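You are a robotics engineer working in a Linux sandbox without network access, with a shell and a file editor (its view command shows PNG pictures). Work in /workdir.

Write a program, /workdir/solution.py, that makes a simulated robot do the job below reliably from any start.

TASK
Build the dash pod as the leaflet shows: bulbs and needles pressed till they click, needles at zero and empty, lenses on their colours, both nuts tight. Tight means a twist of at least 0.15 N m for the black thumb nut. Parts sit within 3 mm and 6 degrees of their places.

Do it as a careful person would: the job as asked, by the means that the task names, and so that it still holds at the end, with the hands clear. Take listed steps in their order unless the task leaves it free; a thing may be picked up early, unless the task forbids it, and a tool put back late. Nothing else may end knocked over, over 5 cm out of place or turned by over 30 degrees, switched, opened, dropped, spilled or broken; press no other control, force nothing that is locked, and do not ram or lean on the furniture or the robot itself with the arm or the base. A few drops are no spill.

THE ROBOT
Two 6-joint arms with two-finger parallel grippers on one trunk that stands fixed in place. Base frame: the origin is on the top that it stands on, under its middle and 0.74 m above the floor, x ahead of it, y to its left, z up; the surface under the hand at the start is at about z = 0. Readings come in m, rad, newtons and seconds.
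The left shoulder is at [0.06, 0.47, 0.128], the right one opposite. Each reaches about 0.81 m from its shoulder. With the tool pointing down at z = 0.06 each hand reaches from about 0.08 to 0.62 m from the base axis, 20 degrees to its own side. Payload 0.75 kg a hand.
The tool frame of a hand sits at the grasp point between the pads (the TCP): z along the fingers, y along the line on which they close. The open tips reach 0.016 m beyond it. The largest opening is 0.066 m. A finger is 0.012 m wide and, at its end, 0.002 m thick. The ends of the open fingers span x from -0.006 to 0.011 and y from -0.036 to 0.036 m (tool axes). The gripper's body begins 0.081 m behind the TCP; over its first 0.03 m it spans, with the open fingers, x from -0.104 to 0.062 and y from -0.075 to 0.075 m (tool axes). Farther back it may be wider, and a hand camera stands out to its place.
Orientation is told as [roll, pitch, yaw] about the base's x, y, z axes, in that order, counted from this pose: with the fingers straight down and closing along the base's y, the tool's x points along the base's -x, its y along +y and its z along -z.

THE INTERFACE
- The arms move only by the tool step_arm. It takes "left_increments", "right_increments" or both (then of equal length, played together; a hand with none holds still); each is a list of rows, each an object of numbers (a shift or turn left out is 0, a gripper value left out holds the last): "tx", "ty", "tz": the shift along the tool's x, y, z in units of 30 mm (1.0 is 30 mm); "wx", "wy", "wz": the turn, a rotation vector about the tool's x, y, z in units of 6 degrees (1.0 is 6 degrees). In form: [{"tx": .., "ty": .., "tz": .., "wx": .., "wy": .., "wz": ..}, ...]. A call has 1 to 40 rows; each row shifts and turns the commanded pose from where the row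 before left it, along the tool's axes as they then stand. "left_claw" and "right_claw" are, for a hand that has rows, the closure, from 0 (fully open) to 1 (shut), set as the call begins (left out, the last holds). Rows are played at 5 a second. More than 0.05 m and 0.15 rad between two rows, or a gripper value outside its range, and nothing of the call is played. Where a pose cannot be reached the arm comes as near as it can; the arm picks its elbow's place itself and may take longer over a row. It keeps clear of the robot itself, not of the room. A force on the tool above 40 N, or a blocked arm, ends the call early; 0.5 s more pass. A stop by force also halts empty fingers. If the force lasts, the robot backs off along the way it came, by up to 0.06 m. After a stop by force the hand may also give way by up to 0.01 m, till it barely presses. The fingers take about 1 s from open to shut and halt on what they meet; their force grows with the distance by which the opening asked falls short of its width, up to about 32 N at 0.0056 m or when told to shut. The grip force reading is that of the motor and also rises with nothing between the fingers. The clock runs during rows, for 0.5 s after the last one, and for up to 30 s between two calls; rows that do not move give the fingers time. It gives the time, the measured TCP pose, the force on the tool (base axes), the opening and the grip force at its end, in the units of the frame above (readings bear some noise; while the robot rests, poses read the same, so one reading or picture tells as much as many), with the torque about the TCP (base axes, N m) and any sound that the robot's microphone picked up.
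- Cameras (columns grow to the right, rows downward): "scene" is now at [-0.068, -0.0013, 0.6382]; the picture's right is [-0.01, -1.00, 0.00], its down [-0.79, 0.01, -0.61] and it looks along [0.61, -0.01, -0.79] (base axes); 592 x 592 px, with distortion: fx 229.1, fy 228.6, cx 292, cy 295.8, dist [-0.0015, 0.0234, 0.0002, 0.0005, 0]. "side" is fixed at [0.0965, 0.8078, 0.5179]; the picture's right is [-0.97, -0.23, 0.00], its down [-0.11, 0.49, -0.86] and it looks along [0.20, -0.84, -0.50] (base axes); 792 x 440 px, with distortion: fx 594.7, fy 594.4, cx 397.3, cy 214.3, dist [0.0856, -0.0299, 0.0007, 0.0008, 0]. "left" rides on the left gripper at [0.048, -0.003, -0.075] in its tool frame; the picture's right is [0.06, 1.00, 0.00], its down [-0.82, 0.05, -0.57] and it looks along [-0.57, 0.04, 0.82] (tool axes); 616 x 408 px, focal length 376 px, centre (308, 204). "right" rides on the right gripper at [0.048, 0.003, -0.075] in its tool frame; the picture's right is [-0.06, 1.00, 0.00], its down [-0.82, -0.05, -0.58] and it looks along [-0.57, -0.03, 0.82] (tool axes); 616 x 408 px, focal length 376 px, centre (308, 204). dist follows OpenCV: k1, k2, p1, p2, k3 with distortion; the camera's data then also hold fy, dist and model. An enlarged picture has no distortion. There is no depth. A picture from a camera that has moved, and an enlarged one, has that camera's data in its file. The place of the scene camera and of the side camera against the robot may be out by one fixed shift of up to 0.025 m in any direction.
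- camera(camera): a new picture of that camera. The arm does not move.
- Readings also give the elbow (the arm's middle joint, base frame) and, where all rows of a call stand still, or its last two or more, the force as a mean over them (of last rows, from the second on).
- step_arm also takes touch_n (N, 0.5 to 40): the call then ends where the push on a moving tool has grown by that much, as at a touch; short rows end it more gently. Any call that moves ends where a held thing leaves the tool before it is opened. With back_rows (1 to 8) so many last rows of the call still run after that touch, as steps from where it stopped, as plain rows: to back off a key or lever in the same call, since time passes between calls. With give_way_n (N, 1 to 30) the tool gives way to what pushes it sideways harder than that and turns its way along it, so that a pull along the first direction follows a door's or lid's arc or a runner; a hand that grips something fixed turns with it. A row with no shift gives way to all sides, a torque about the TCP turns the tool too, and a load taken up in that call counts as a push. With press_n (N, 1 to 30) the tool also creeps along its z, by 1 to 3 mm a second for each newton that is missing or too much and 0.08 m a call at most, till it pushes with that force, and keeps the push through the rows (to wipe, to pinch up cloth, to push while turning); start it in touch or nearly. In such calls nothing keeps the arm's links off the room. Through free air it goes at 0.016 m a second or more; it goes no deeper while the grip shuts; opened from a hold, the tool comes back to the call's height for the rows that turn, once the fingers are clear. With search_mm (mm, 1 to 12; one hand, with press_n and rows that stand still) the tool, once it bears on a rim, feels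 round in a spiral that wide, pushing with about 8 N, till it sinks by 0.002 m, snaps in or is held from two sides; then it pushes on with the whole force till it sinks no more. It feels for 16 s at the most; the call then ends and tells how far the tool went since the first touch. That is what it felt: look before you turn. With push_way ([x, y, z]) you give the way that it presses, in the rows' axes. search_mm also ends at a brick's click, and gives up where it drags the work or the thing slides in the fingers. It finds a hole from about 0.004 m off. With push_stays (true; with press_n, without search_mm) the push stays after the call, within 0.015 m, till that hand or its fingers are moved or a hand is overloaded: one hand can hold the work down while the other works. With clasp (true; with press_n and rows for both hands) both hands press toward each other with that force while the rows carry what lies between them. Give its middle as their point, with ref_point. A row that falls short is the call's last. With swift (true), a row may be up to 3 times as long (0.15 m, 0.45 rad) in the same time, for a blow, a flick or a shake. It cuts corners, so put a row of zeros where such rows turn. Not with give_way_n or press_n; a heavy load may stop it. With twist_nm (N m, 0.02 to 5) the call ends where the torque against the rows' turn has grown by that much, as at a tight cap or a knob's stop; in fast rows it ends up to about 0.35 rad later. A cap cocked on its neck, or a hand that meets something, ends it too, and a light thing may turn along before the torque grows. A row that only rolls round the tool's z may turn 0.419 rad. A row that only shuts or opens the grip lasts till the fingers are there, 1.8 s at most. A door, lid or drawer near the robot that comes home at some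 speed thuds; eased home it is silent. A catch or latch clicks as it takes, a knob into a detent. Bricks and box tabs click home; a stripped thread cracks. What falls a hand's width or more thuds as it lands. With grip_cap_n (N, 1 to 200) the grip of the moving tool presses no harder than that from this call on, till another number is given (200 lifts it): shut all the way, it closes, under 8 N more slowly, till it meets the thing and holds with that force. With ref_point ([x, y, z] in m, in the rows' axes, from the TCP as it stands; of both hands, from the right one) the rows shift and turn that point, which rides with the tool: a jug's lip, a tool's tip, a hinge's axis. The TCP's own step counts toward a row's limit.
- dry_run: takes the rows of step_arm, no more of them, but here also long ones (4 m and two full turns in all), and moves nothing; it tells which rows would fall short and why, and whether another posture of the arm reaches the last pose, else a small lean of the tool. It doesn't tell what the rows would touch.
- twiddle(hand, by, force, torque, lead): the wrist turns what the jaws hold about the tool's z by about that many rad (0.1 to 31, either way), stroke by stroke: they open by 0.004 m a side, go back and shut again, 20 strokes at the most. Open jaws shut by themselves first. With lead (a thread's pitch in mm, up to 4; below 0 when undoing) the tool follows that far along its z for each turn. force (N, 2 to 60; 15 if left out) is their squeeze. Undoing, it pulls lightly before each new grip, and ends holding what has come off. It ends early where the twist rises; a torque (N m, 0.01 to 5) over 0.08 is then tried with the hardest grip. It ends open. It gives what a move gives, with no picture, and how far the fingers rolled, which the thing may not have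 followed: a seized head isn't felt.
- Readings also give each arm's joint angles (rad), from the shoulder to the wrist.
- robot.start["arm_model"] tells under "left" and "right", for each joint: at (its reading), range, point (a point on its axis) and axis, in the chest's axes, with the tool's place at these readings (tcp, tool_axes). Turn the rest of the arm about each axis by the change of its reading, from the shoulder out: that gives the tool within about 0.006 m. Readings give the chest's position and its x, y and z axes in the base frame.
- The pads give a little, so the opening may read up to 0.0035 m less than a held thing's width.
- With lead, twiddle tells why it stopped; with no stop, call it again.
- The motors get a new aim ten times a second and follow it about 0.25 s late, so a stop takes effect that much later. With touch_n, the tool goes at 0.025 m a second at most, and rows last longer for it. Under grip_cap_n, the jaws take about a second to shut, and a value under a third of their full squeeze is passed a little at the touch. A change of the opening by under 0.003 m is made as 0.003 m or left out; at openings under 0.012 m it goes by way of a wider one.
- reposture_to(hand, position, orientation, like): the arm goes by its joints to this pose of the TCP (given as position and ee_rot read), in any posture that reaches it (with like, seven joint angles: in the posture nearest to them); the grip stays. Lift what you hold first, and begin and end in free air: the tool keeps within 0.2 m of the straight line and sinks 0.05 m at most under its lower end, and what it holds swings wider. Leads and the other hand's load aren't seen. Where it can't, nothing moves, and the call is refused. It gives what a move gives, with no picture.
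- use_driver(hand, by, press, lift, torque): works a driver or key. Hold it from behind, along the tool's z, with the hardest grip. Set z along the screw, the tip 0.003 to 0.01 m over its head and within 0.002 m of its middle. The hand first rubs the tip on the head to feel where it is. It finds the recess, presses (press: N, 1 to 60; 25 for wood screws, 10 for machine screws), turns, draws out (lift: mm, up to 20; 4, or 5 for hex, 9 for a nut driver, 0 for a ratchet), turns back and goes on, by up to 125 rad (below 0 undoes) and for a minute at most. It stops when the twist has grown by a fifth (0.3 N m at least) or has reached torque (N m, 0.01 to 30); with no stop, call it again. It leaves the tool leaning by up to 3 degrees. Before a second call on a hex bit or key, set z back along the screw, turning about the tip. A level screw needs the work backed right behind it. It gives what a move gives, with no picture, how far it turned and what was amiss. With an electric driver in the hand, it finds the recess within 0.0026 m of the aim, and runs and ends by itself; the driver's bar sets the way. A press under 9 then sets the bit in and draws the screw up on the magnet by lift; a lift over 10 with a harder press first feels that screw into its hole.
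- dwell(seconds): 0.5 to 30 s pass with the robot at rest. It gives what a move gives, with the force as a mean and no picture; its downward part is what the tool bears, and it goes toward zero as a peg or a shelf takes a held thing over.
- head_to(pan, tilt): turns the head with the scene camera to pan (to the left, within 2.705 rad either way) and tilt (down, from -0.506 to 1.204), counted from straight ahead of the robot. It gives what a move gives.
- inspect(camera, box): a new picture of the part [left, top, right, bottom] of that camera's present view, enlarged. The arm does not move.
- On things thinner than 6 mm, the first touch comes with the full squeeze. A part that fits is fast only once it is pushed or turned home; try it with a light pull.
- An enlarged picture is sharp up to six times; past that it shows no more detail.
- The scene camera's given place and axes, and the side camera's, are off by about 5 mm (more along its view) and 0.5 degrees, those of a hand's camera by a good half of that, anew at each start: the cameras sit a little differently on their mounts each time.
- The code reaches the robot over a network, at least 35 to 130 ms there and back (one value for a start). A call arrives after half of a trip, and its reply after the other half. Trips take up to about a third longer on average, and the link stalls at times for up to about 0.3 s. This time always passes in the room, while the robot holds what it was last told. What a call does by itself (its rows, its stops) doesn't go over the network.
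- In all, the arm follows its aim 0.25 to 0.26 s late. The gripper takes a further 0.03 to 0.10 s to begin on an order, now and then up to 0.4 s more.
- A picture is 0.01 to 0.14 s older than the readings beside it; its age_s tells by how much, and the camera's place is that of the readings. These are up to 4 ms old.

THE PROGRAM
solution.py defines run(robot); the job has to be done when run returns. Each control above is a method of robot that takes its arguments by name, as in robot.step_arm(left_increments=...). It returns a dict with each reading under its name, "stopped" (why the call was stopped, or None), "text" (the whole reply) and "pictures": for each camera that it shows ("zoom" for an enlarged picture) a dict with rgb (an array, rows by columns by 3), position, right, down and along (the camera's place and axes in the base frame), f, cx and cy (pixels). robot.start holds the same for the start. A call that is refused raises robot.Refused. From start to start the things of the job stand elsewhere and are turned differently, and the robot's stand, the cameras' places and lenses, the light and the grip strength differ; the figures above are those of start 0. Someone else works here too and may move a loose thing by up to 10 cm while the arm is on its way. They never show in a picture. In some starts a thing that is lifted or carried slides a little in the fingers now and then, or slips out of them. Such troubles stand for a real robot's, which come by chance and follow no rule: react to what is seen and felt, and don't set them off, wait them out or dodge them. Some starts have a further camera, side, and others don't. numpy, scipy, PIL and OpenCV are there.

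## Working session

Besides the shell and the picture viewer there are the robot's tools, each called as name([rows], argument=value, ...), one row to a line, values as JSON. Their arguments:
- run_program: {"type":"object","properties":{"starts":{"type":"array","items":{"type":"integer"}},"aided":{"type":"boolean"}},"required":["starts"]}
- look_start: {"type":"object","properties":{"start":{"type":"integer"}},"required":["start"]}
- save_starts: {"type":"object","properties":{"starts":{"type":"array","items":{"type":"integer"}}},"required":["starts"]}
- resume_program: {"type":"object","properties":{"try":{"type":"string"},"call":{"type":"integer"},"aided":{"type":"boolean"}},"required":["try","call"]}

Start 0 reads:
time: 0.0
left_position: [0.2721, 0.0948, 0.2775]
left_ee_rot: [0.014, 0.005, -0.005]
left_ft_force: [0.0, -0.5, 0.1]
left_ft_torque: [-0.02, 0.04, -0.03]
left_width: 0.0661
left_grip_force: 0.0
left_joint angles: [1.058, 0.298, 0.0, 1.004, -0.002, 1.857, 1.051]
left_elbow: [0.131, 0.3439, 0.3969]
right_position: [0.3216, -0.144, 0.224]
right_ee_rot: [-0.014, 0.01, 0.004]
right_ft_force: [-1.3, 0.1, 0.3]
right_ft_torque: [-0.04, 0.05, -0.02]
right_width: 0.0661
right_grip_force: 0.1
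right_joint angles: [0.895, 0.213, 0.0, 1.307, 0.0, 1.639, 0.89]
right_elbow: [0.1359, -0.375, 0.409]
chest position: [0.0001, -0.0001, 0.1282]
chest axes: [[1.0, 0.0, 0.0], [0.0, 1.0, 0.0], [0.0, 0.0, 1.0]]
head pan, tilt: [-0.014, 0.916]
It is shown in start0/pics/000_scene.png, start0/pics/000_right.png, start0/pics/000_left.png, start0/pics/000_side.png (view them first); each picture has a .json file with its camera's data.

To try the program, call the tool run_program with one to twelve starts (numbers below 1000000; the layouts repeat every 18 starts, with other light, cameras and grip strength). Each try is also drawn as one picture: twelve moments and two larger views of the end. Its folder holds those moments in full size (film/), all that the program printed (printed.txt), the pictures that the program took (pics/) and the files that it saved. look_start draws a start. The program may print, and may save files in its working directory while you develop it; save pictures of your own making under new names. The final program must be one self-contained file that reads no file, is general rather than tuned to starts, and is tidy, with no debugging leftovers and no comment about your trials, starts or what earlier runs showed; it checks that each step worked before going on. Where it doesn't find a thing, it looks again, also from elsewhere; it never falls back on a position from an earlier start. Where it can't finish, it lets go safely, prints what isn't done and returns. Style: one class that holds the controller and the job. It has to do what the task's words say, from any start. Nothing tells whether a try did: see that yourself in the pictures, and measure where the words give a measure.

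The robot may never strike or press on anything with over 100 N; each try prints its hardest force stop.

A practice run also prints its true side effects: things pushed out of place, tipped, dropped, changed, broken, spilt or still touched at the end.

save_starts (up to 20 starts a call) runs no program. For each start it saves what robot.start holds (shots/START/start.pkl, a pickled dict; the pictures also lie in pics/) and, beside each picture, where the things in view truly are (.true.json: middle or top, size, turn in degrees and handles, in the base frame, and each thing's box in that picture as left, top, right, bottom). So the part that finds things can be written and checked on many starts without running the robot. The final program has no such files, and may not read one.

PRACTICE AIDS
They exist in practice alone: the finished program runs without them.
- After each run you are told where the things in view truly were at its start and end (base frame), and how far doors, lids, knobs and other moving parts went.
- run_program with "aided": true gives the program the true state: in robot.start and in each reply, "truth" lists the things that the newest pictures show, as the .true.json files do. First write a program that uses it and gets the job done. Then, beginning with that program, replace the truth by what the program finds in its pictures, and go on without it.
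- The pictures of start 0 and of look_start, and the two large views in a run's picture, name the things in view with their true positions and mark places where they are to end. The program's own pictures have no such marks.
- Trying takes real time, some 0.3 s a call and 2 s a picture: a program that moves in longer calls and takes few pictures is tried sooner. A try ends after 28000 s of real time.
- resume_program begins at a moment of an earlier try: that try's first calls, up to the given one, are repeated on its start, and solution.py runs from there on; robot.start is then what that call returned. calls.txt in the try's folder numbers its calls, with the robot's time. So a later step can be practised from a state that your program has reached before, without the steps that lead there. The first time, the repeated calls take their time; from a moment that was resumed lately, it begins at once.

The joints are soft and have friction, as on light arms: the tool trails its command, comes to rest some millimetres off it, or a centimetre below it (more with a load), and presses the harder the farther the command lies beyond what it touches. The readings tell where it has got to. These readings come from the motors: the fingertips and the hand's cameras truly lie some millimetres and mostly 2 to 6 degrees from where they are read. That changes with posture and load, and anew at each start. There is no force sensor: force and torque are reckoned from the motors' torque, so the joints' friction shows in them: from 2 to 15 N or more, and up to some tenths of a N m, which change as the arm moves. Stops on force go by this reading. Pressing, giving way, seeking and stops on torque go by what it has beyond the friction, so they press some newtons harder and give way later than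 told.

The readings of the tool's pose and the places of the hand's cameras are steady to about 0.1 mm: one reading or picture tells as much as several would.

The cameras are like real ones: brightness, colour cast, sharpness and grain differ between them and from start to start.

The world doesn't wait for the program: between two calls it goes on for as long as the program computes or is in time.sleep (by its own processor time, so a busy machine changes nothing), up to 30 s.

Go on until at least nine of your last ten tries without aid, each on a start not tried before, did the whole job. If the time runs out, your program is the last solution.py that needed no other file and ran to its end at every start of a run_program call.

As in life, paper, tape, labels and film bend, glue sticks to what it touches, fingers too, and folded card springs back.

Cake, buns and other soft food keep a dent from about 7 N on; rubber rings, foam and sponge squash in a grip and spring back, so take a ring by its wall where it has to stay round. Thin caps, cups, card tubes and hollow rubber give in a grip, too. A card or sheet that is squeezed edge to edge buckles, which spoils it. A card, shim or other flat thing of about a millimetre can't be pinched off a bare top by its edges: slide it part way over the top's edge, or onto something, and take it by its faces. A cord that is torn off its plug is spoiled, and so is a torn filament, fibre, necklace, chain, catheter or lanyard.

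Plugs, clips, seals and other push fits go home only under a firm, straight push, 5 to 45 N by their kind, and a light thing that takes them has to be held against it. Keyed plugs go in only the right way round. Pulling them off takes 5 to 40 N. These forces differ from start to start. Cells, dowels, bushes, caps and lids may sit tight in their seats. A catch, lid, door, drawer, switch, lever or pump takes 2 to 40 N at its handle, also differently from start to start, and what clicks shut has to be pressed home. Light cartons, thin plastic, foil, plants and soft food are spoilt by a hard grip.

```bash
cd /workdir; ls -laR . | head -100; nproc; free -g; python3 -V
```

```text
.:
total 16
drwxr-xr-x  4 agent agent 4096 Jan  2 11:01 .
drwxr-xr-x 22 root  root  4096 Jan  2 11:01 ..
drwxr-xr-x  2 agent agent 4096 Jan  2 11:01 pics
drwxr-xr-x  3 agent agent 4096 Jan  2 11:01 start0

./pics:
total 8
drwxr-xr-x 2 agent agent 4096 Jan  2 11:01 .
drwxr-xr-x 4 agent agent 4096 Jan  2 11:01 ..

./start0:
total 12
drwxr-xr-x 3 agent agent 4096 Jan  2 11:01 .
drwxr-xr-x 4 agent agent 4096 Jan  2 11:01 ..
drwxr-xr-x 2 agent agent 4096 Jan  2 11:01 pics

./start0/pics:
total 1540
drwxr-xr-x 2 agent agent   4096 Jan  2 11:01 .
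drwxr-xr-x 3 agent agent   4096 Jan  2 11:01 ..
-rw-r--r-- 1 agent agent    196 Jan  1  1970 000_left.json
-rw-r--r-- 1 agent agent 313137 Jan  1  1970 000_left.png
-rw-r--r-- 1 agent agent    201 Jan  1  1970 000_right.json
-rw-r--r-- 1 agent agent 266211 Jan  1  1970 000_right.png
-rw-r--r-- 1 agent agent    278 Jan  1  1970 000_scene.json
-rw-r--r-- 1 agent agent 410009 Jan  1  1970 000_scene.png
-rw-r--r-- 1 agent agent    275 Jan  1  1970 000_side.json
-rw-r--r-- 1 agent agent 556244 Jan  1  1970 000_side.png
2
               total        used        free      shared  buff/cache   available
Mem:               3           0           3           0           0           3
Swap:              0           0           0
Python 3.13.15
```

View /workdir/start0/pics/000_scene.png

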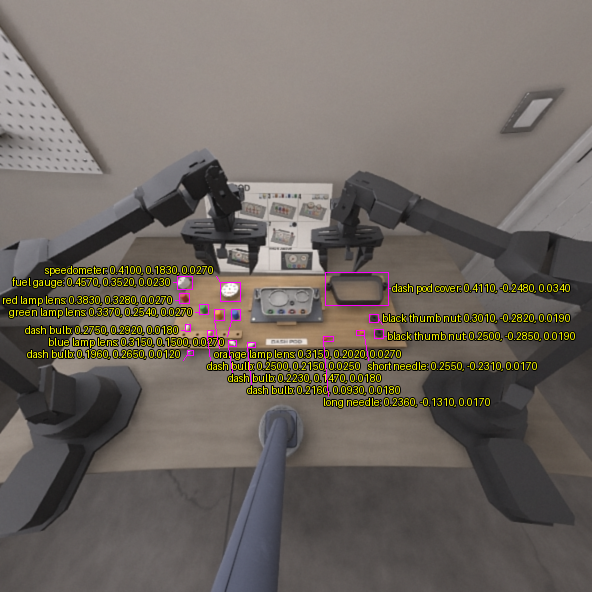

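View /workdir/start0/pics/000_right.png

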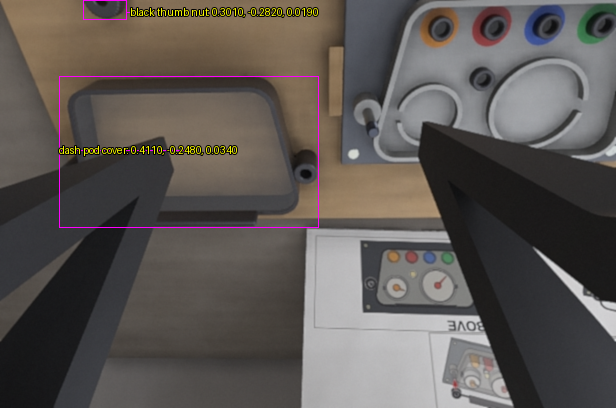

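View /workdir/start0/pics/000_left.png

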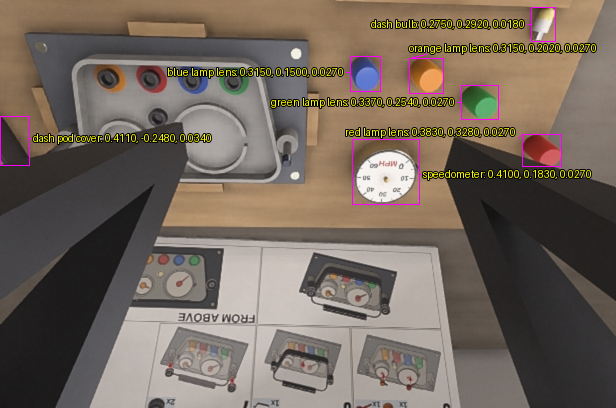

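View /workdir/start0/pics/000_side.png

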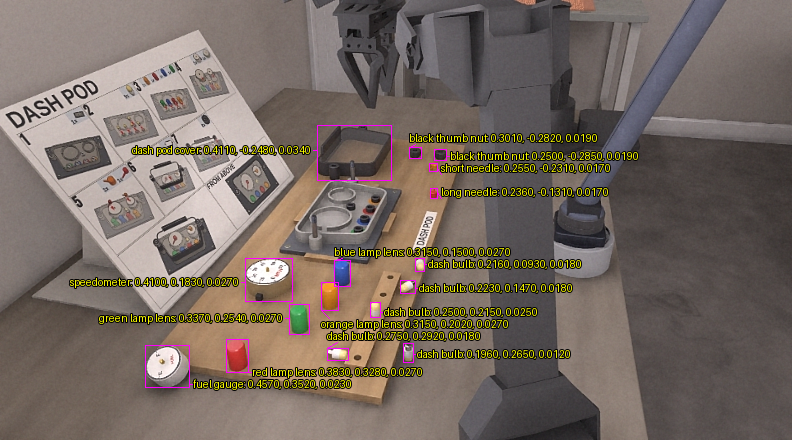

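save_starts(starts=[0,1,2,3,4,5,6,7,8,9,10,11,12,13,14,15,16,17])

```text
shots/0: start.pkl, pics/000_scene.true.json, pics/000_right.true.json, pics/000_left.true.json, pics/000_side.true.json
shots/1: start.pkl, pics/000_scene.true.json, pics/000_right.true.json, pics/000_left.true.json, pics/000_side.true.json
shots/2: start.pkl, pics/000_scene.true.json, pics/000_right.true.json, pics/000_left.true.json, pics/000_side.true.json
shots/3: start.pkl, pics/000_scene.true.json, pics/000_right.true.json, pics/000_left.true.json, pics/000_side.true.json
shots/4: start.pkl, pics/000_scene.true.json, pics/000_right.true.json, pics/000_left.true.json, pics/000_side.true.json
shots/5: start.pkl, pics/000_scene.true.json, pics/000_right.true.json, pics/000_left.true.json, pics/000_side.true.json
shots/6: start.pkl, pics/000_scene.true.json, pics/000_right.true.json, pics/000_left.true.json, pics/000_side.true.json
shots/7: start.pkl, pics/000_scene.true.json, pics/000_right.true.json, pics/000_left.true.json, pics/000_side.true.json
shots/8: start.pkl, pics/000_scene.true.json, pics/000_right.true.json, pics/000_left.true.json, pics/000_side.true.json
shots/9: start.pkl, pics/000_scene.true.json, pics/000_right.true.json, pics/000_left.true.json, pics/000_side.true.json
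shots/10: start.pkl, pics/000_scene.true.json, pics/000_right.true.json, pics/000_left.true.json, pics/000_side.true.json
shots/11: start.pkl, pics/000_scene.true.json, pics/000_right.true.json, pics/000_left.true.json, pics/000_side.true.json
shots/12: start.pkl, pics/000_scene.true.json, pics/000_right.true.json, pics/000_left.true.json, pics/000_side.true.json
shots/13: start.pkl, pics/000_scene.true.json, pics/000_right.true.json, pics/000_left.true.json, pics/000_side.true.json
shots/14: start.pkl, pics/000_scene.true.json, pics/000_right.true.json, pics/000_left.true.json, pics/000_side.true.json
shots/15: start.pkl, pics/000_scene.true.json, pics/000_right.true.json, pics/000_left.true.json, pics/000_side.true.json
shots/16: start.pkl, pics/000_scene.true.json, pics/000_right.true.json, pics/000_left.true.json, pics/000_side.true.json
shots/17: start.pkl, pics/000_scene.true.json, pics/000_right.true.json, pics/000_left.true.json, pics/000_side.true.json
```

```bash
cd /workdir; cat start0/pics/*.json; python3 -c "import cv2,scipy,numpy,PIL;print(cv2.__version__,scipy.__version__,numpy.__version__,PIL.__version__)"; pip list 2>/dev/null; which gcc g++ cc
```

```text
{"position": [0.2258, 0.0903, 0.3518], "right": [-0.0554, 0.9984, 0.0127], "down": [0.8192, 0.0381, 0.5722], "along": [0.5709, 0.0421, -0.82], "f": 375.8, "cx": 308.0, "cy": 204.0, "age_s": 0.109}{"position": [0.2742, -0.1404, 0.2993], "right": [0.0553, 0.9983, -0.0162], "down": [0.8216, -0.0362, 0.5689], "along": [0.5673, -0.0448, -0.8223], "f": 375.8, "cx": 308.0, "cy": 204.0, "age_s": 0.123}{"position": [-0.068, -0.0013, 0.6382], "right": [-0.0135, -0.9999, 0.0], "down": [-0.7933, 0.0107, -0.6087], "along": [0.6087, -0.0082, -0.7934], "f": 229.1, "cx": 292.0, "cy": 295.8, "fy": 228.6, "dist": [-0.0015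, 0.0234, 0.0002, 0.0005, 0], "model": "radial", "age_s": 0.137}{"position": [0.0965, 0.8078, 0.5179], "right": [-0.974, -0.2266, 0.0], "down": [-0.1144, 0.4916, -0.8633], "along": [0.1957, -0.8408, -0.5047], "f": 594.7, "cx": 397.3, "cy": 214.3, "fy": 594.4, "dist": [0.0856, -0.0299, 0.0007, 0.0008, 0], "model": "radial", "age_s": 0.12}4.12.0 1.16.1 2.3.5 12.3.0which: no gcc in (/usr/local/sbin:/usr/local/bin:/usr/sbin:/usr/bin:/sbin:/bin)
which: no g++ in (/usr/local/sbin:/usr/local/bin:/usr/sbin:/usr/bin:/sbin:/bin)
which: no cc in (/usr/local/sbin:/usr/local/bin:/usr/sbin:/usr/bin:/sbin:/bin)
```

```bash
cd /workdir; ls shots/0 shots/0/pics; cat shots/0/pics/000_scene.true.json; echo; python3 -c "
import pickle,numpy as np
d=pickle.load(open('shots/0/start.pkl','rb'))
def sh(d,i=0):
    for k,v in d.items():
        if isinstance(v,dict):
            print(' '*i,k); sh(v,i+2)
        elif isinstance(v,np.ndarray) and v.size>30: print(' '*i,k,v.shape,v.dtype)
        else: print(' '*i,k,repr(v))
sh(d)
"
```

```text
shots/0:
pics
start.pkl

shots/0/pics:
000_left.json
000_left.png
000_left.true.json
000_right.json
000_right.png
000_right.true.json
000_scene.json
000_scene.png
000_scene.true.json
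000_side.json
000_side.png
000_side.true.json
{"time_s": 0.0, "things": [{"name": "green lamp lens", "centre": [0.337, 0.254, 0.027], "size": [0.021, 0.021, 0.031], "yaw": -94.0, "tilt": 0, "foot_top_z": [0.012, 0.043], "box": [199, 304, 208, 314]}, {"name": "blue lamp lens", "centre": [0.315, 0.15, 0.027], "size": [0.021, 0.021, 0.031], "yaw": -90.0, "tilt": 0, "foot_top_z": [0.012, 0.043], "box": [231, 309, 240, 320]}, {"name": "red lamp lens", "centre": [0.383, 0.328, 0.027], "size": [0.021, 0.021, 0.031], "yaw": 93.0, "tilt": 0, "foot_top_z": [0.012, 0.043], "box": [179, 293, 189, 303]}, {"name": "orange lamp lens", "centre": [0.315, 0.202, 0.027], "size": [0.021, 0.021, 0.031], "yaw": -90.0, "tilt": 0, "foot_top_z": [0.012, 0.043], "box": [214, 309, 224, 320]}, {"name": "speedometer", "centre": [0.41, 0.183, 0.027], "size": [0.066, 0.06, 0.03], "yaw": -90.0, "tilt": 0, "foot_top_z": [0.012, 0.042], "box": [220, 282, 240, 301]}, {"name": "fuel gauge", "centre": [0.457, 0.352, 0.023], "size": [0.046, 0.04, 0.03], "yaw": -56.0, "tilt": 26, "foot_top_z": [-0.004, 0.049], "box": [177, 276, 192, 289]}, {"name": "dash pod cover", "centre": [0.411, -0.248, 0.034], "size": [0.211, 0.11, 0.044], "yaw": -90.0, "tilt": 0, "foot_top_z": [0.012, 0.056], "box": [325, 272, 388, 305]}, {"name": "dash bulb", "centre": [0.275, 0.292, 0.018], "size": [0.012, 0.012, 0.024], "yaw": 176.0, "tilt": 90, "foot_top_z": [0.012, 0.024], "box": [185, 324, 190, 331]}, {"name": "dash bulb", "centre": [0.196, 0.265, 0.012], "size": [0.012, 0.012, 0.024], "yaw": 180.0, "tilt": 180, "foot_top_z": [0.0, 0.024], "box": [187, 350, 193, 355]}, {"name": "dash bulb", "centre": [0.25, 0.215, 0.025], "size": [0.012, 0.012, 0.024], "yaw": -90.0, "tilt": 0, "foot_top_z": [0.013, 0.037], "box": [207, 330, 213,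 336]}, {"name": "dash bulb", "centre": [0.223, 0.147, 0.018], "size": [0.012, 0.012, 0.024], "yaw": 2.0, "tilt": 90, "foot_top_z": [0.012, 0.024], "box": [228, 340, 236, 346]}, {"name": "dash bulb", "centre": [0.216, 0.093, 0.018], "size": [0.012, 0.012, 0.024], "yaw": 51.0, "tilt": 90, "foot_top_z": [0.012, 0.024], "box": [247, 342, 255, 347]}, {"name": "long needle", "centre": [0.236, -0.131, 0.017], "size": [0.025, 0.025, 0.01], "yaw": 52.0, "tilt": 0, "foot_top_z": [0.012, 0.022], "box": [323, 336, 333, 341]}, {"name": "short needle", "centre": [0.255, -0.231, 0.017], "size": [0.022, 0.013, 0.01], "yaw": -90.0, "tilt": 0, "foot_top_z": [0.012, 0.022], "box": [356, 330, 364, 335]}, {"name": "black thumb nut", "centre": [0.25, -0.285, 0.019], "size": [0.024, 0.024, 0.014], "yaw": -90.0, "tilt": 0, "foot_top_z": [0.012, 0.026], "box": [374, 329, 383, 338]}, {"name": "black thumb nut", "centre": [0.301, -0.282, 0.019], "size": [0.024, 0.024, 0.014], "yaw": 83.0, "tilt": 0, "foot_top_z": [0.012, 0.026], "box": [369, 314, 378, 322]}]}
 stopped None
 text 'time: 0.0\nleft_position: [0.2721, 0.0948, 0.2775]\nleft_ee_rot: [0.014, 0.005, -0.005]\nleft_ft_force: [0.0, -0.5, 0.1]\nleft_ft_torque: [-0.02, 0.04, -0.03]\nleft_width: 0.0661\nleft_grip_force: 0.0\nleft_joint angles: [1.058, 0.298, 0.0, 1.004, -0.002, 1.857, 1.051]\nleft_elbow: [0.131, 0.3439, 0.3969]\nright_position: [0.3216, -0.144, 0.224]\nright_ee_rot: [-0.014, 0.01, 0.004]\nright_ft_force: [-1.3, 0.1, 0.3]\nright_ft_torque: [-0.04, 0.05, -0.02]\nright_width: 0.0661\nright_grip_force: 0.1\nright_joint angles: [0.895, 0.213, 0.0, 1.307, 0.0, 1.639, 0.89]\nright_elbow: [0.1359, -0.375, 0.409]\nchest position: [0.0001, -0.0001, 0.1282]\nchest axes: [[1.0, 0.0, 0.0], [0.0, 1.0, 0.0], [0.0, 0.0, 1.0]]\nhead pan, tilt: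 [-0.014, 0.916]'
 time 0.0
 left_position [0.2721, 0.0948, 0.2775]
 left_ee_rot [0.014, 0.005, -0.005]
 left_ft_force [0.0, -0.5, 0.1]
 left_ft_torque [-0.02, 0.04, -0.03]
 left_width 0.0661
 left_grip_force 0.0
 left_joint angles [1.058, 0.298, 0.0, 1.004, -0.002, 1.857, 1.051]
 left_elbow [0.131, 0.3439, 0.3969]
 right_position [0.3216, -0.144, 0.224]
 right_ee_rot [-0.014, 0.01, 0.004]
 right_ft_force [-1.3, 0.1, 0.3]
 right_ft_torque [-0.04, 0.05, -0.02]
 right_width 0.0661
 right_grip_force 0.1
 right_joint angles [0.895, 0.213, 0.0, 1.307, 0.0, 1.639, 0.89]
 right_elbow [0.1359, -0.375, 0.409]
 chest position [0.0001, -0.0001, 0.1282]
 chest axes [[1.0, 0.0, 0.0], [0.0, 1.0, 0.0], [0.0, 0.0, 1.0]]
 head pan, tilt [-0.014, 0.916]
 pictures
   scene
     position array([-0.068 , -0.0013,  0.6382])
     right array([-0.0135, -0.9999,  0.    ])
     down array([-0.7933,  0.0107, -0.6087])
     along array([ 0.6087, -0.0082, -0.7934])
     f 229.1
     cx 292.0
     cy 295.8
     fy 228.6
     dist array([-0.0015,  0.0234,  0.0002,  0.0005,  0.    ])
     model 'radial'
     age_s 0.137
     rgb (592, 592, 3) uint8
   right
     position array([ 0.2742, -0.1404,  0.2993])
     right array([ 0.0553,  0.9983, -0.0162])
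     down array([ 0.8216, -0.0362,  0.5689])
     along array([ 0.5673, -0.0448, -0.8223])
     f 375.8
     cx 308.0
     cy 204.0
     age_s 0.123
     rgb (408, 616, 3) uint8
   left
     position array([0.2258, 0.0903, 0.3518])
     right array([-0.0554,  0.9984,  0.0127])
     down array([0.8192, 0.0381, 0.5722])
     along array([ 0.5709,  0.0421, -0.82  ])
     f 375.8
     cx 308.0
     cy 204.0
     age_s 0.109
     rgb (408, 616, 3) uint8
   side
     position array([0.0965, 0.8078, 0.5179])
     right array([-0.974 , -0.2266,  0.    ])
     down array([-0.1144,  0.4916, -0.8633])
     along array([ 0.1957, -0.8408, -0.5047])
     f 594.7
     cx 397.3
     cy 214.3
     fy 594.4
     dist array([ 0.0856, -0.0299,  0.0007,  0.0008,  0.    ])
     model 'radial'
     age_s 0.12
     rgb (440, 792, 3) uint8
 arm_model
   left
     at [1.05697, 0.2981, 0.00017, 1.00304, -0.00175, 1.85651, 1.05086]
     range [[-3.05433, 3.05433], [-1.81514, 1.22173], [0.0, 0.0], [0.03491, 3.10669], [-3.05433, 3.05433], [-1.8326, 2.19911], [-3.05433, 3.05433]]
     point [[0.06, 0.47, -0.048], [0.06, 0.47, 0.0], [0.06, 0.47, 0.0], [0.1313, 0.3437, 0.2693], [0.226, 0.1758, 0.3226], [0.2734, 0.0919, 0.3492], [0.2727, 0.0934, 0.2445]]
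     axis [[0.0, 0.0, -1.0], [0.8709, 0.4915, 0.0], [0.0, 0.0, 0.0], [0.8709, 0.4915, 0.0], [-0.4737, 0.8394, -0.2664], [0.8707, 0.4918, 0.0016], [0.0065, -0.0147, 0.9999]]
     slides [False, False, False, False, False, False, False]
     tcp [0.2722, 0.0948, 0.1495]
     tool_axes [[-1.0, 0.0048, 0.0058], [0.0049, 0.9999, 0.0147], [-0.0057, 0.0147, -0.9999]]
   right
     at [0.89483, 0.21328, 0.0, 1.30708, -0.00017, 1.63852, 0.88994]
     range [[-3.05433, 3.05433], [-1.81514, 1.22173], [0.0, 0.0], [0.03491, 3.10669], [-3.05433, 3.05433], [-1.8326, 2.19911], [-3.05433, 3.05433]]
     point [[0.06, -0.47, -0.048], [0.06, -0.47, 0.0], [0.06, -0.47, 0.0], [0.1361, -0.375, 0.2806], [0.2611, -0.2192, 0.2907], [0.3236, -0.1413, 0.2958], [0.3225, -0.1427, 0.191]]
     axis [[0.0, 0.0, 1.0], [-0.7801, 0.6256, 0.0], [0.0, 0.0, 0.0], [-0.7801, 0.6256, 0.0], [0.6248, 0.7791, 0.0504], [-0.7801, 0.6256, -0.0002], [-0.0107, -0.0136, -0.9999]]
     slides [False, False, False, False, False, False, False]
     tcp [0.3215, -0.144, 0.096]
     tool_axes [[-0.9999, -0.004, 0.0099], [-0.0041, 0.9999, -0.0136], [-0.0099, -0.0136, -0.9999]]
```

look_start(start=1)

```text
time: 0.0
left_position: [0.3456, 0.0692, 0.2462]
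left_ee_rot: [0.016, 0.01, -0.003]
left_ft_force: [0.2, -0.1, -0.5]
left_ft_torque: [-0.01, 0.04, -0.02]
left_width: 0.066
left_grip_force: 0.0
left_joint angles: [0.953, 0.572, 0.0, 0.667, -0.002, 1.922, 0.946]
left_elbow: [0.183, 0.297, 0.3478]
right_position: [0.3902, -0.2856, 0.2246]
right_ee_rot: [-0.007, 0.012, 0.006]
right_ft_force: [-0.1, 0.1, 0.2]
right_ft_torque: [-0.04, 0.0, 0.01]
right_width: 0.066
right_grip_force: 0.0
right_joint angles: [0.51, 0.073, 0.0, 1.492, 0.0, 1.592, 0.504]
right_elbow: [0.1309, -0.4299, 0.423]
chest position: [0.0001, -0.0, 0.128]
chest axes: [[1.0, 0.0004, 0.0], [-0.0004, 1.0, 0.0], [0.0, 0.0, 1.0]]
head pan, tilt: [-0.084, 1.049]
pictures: runs/002_start1/pics/000_scene.png, runs/002_start1/pics/000_right.png, runs/002_start1/pics/000_left.png, runs/002_start1/pics/000_side.png
```

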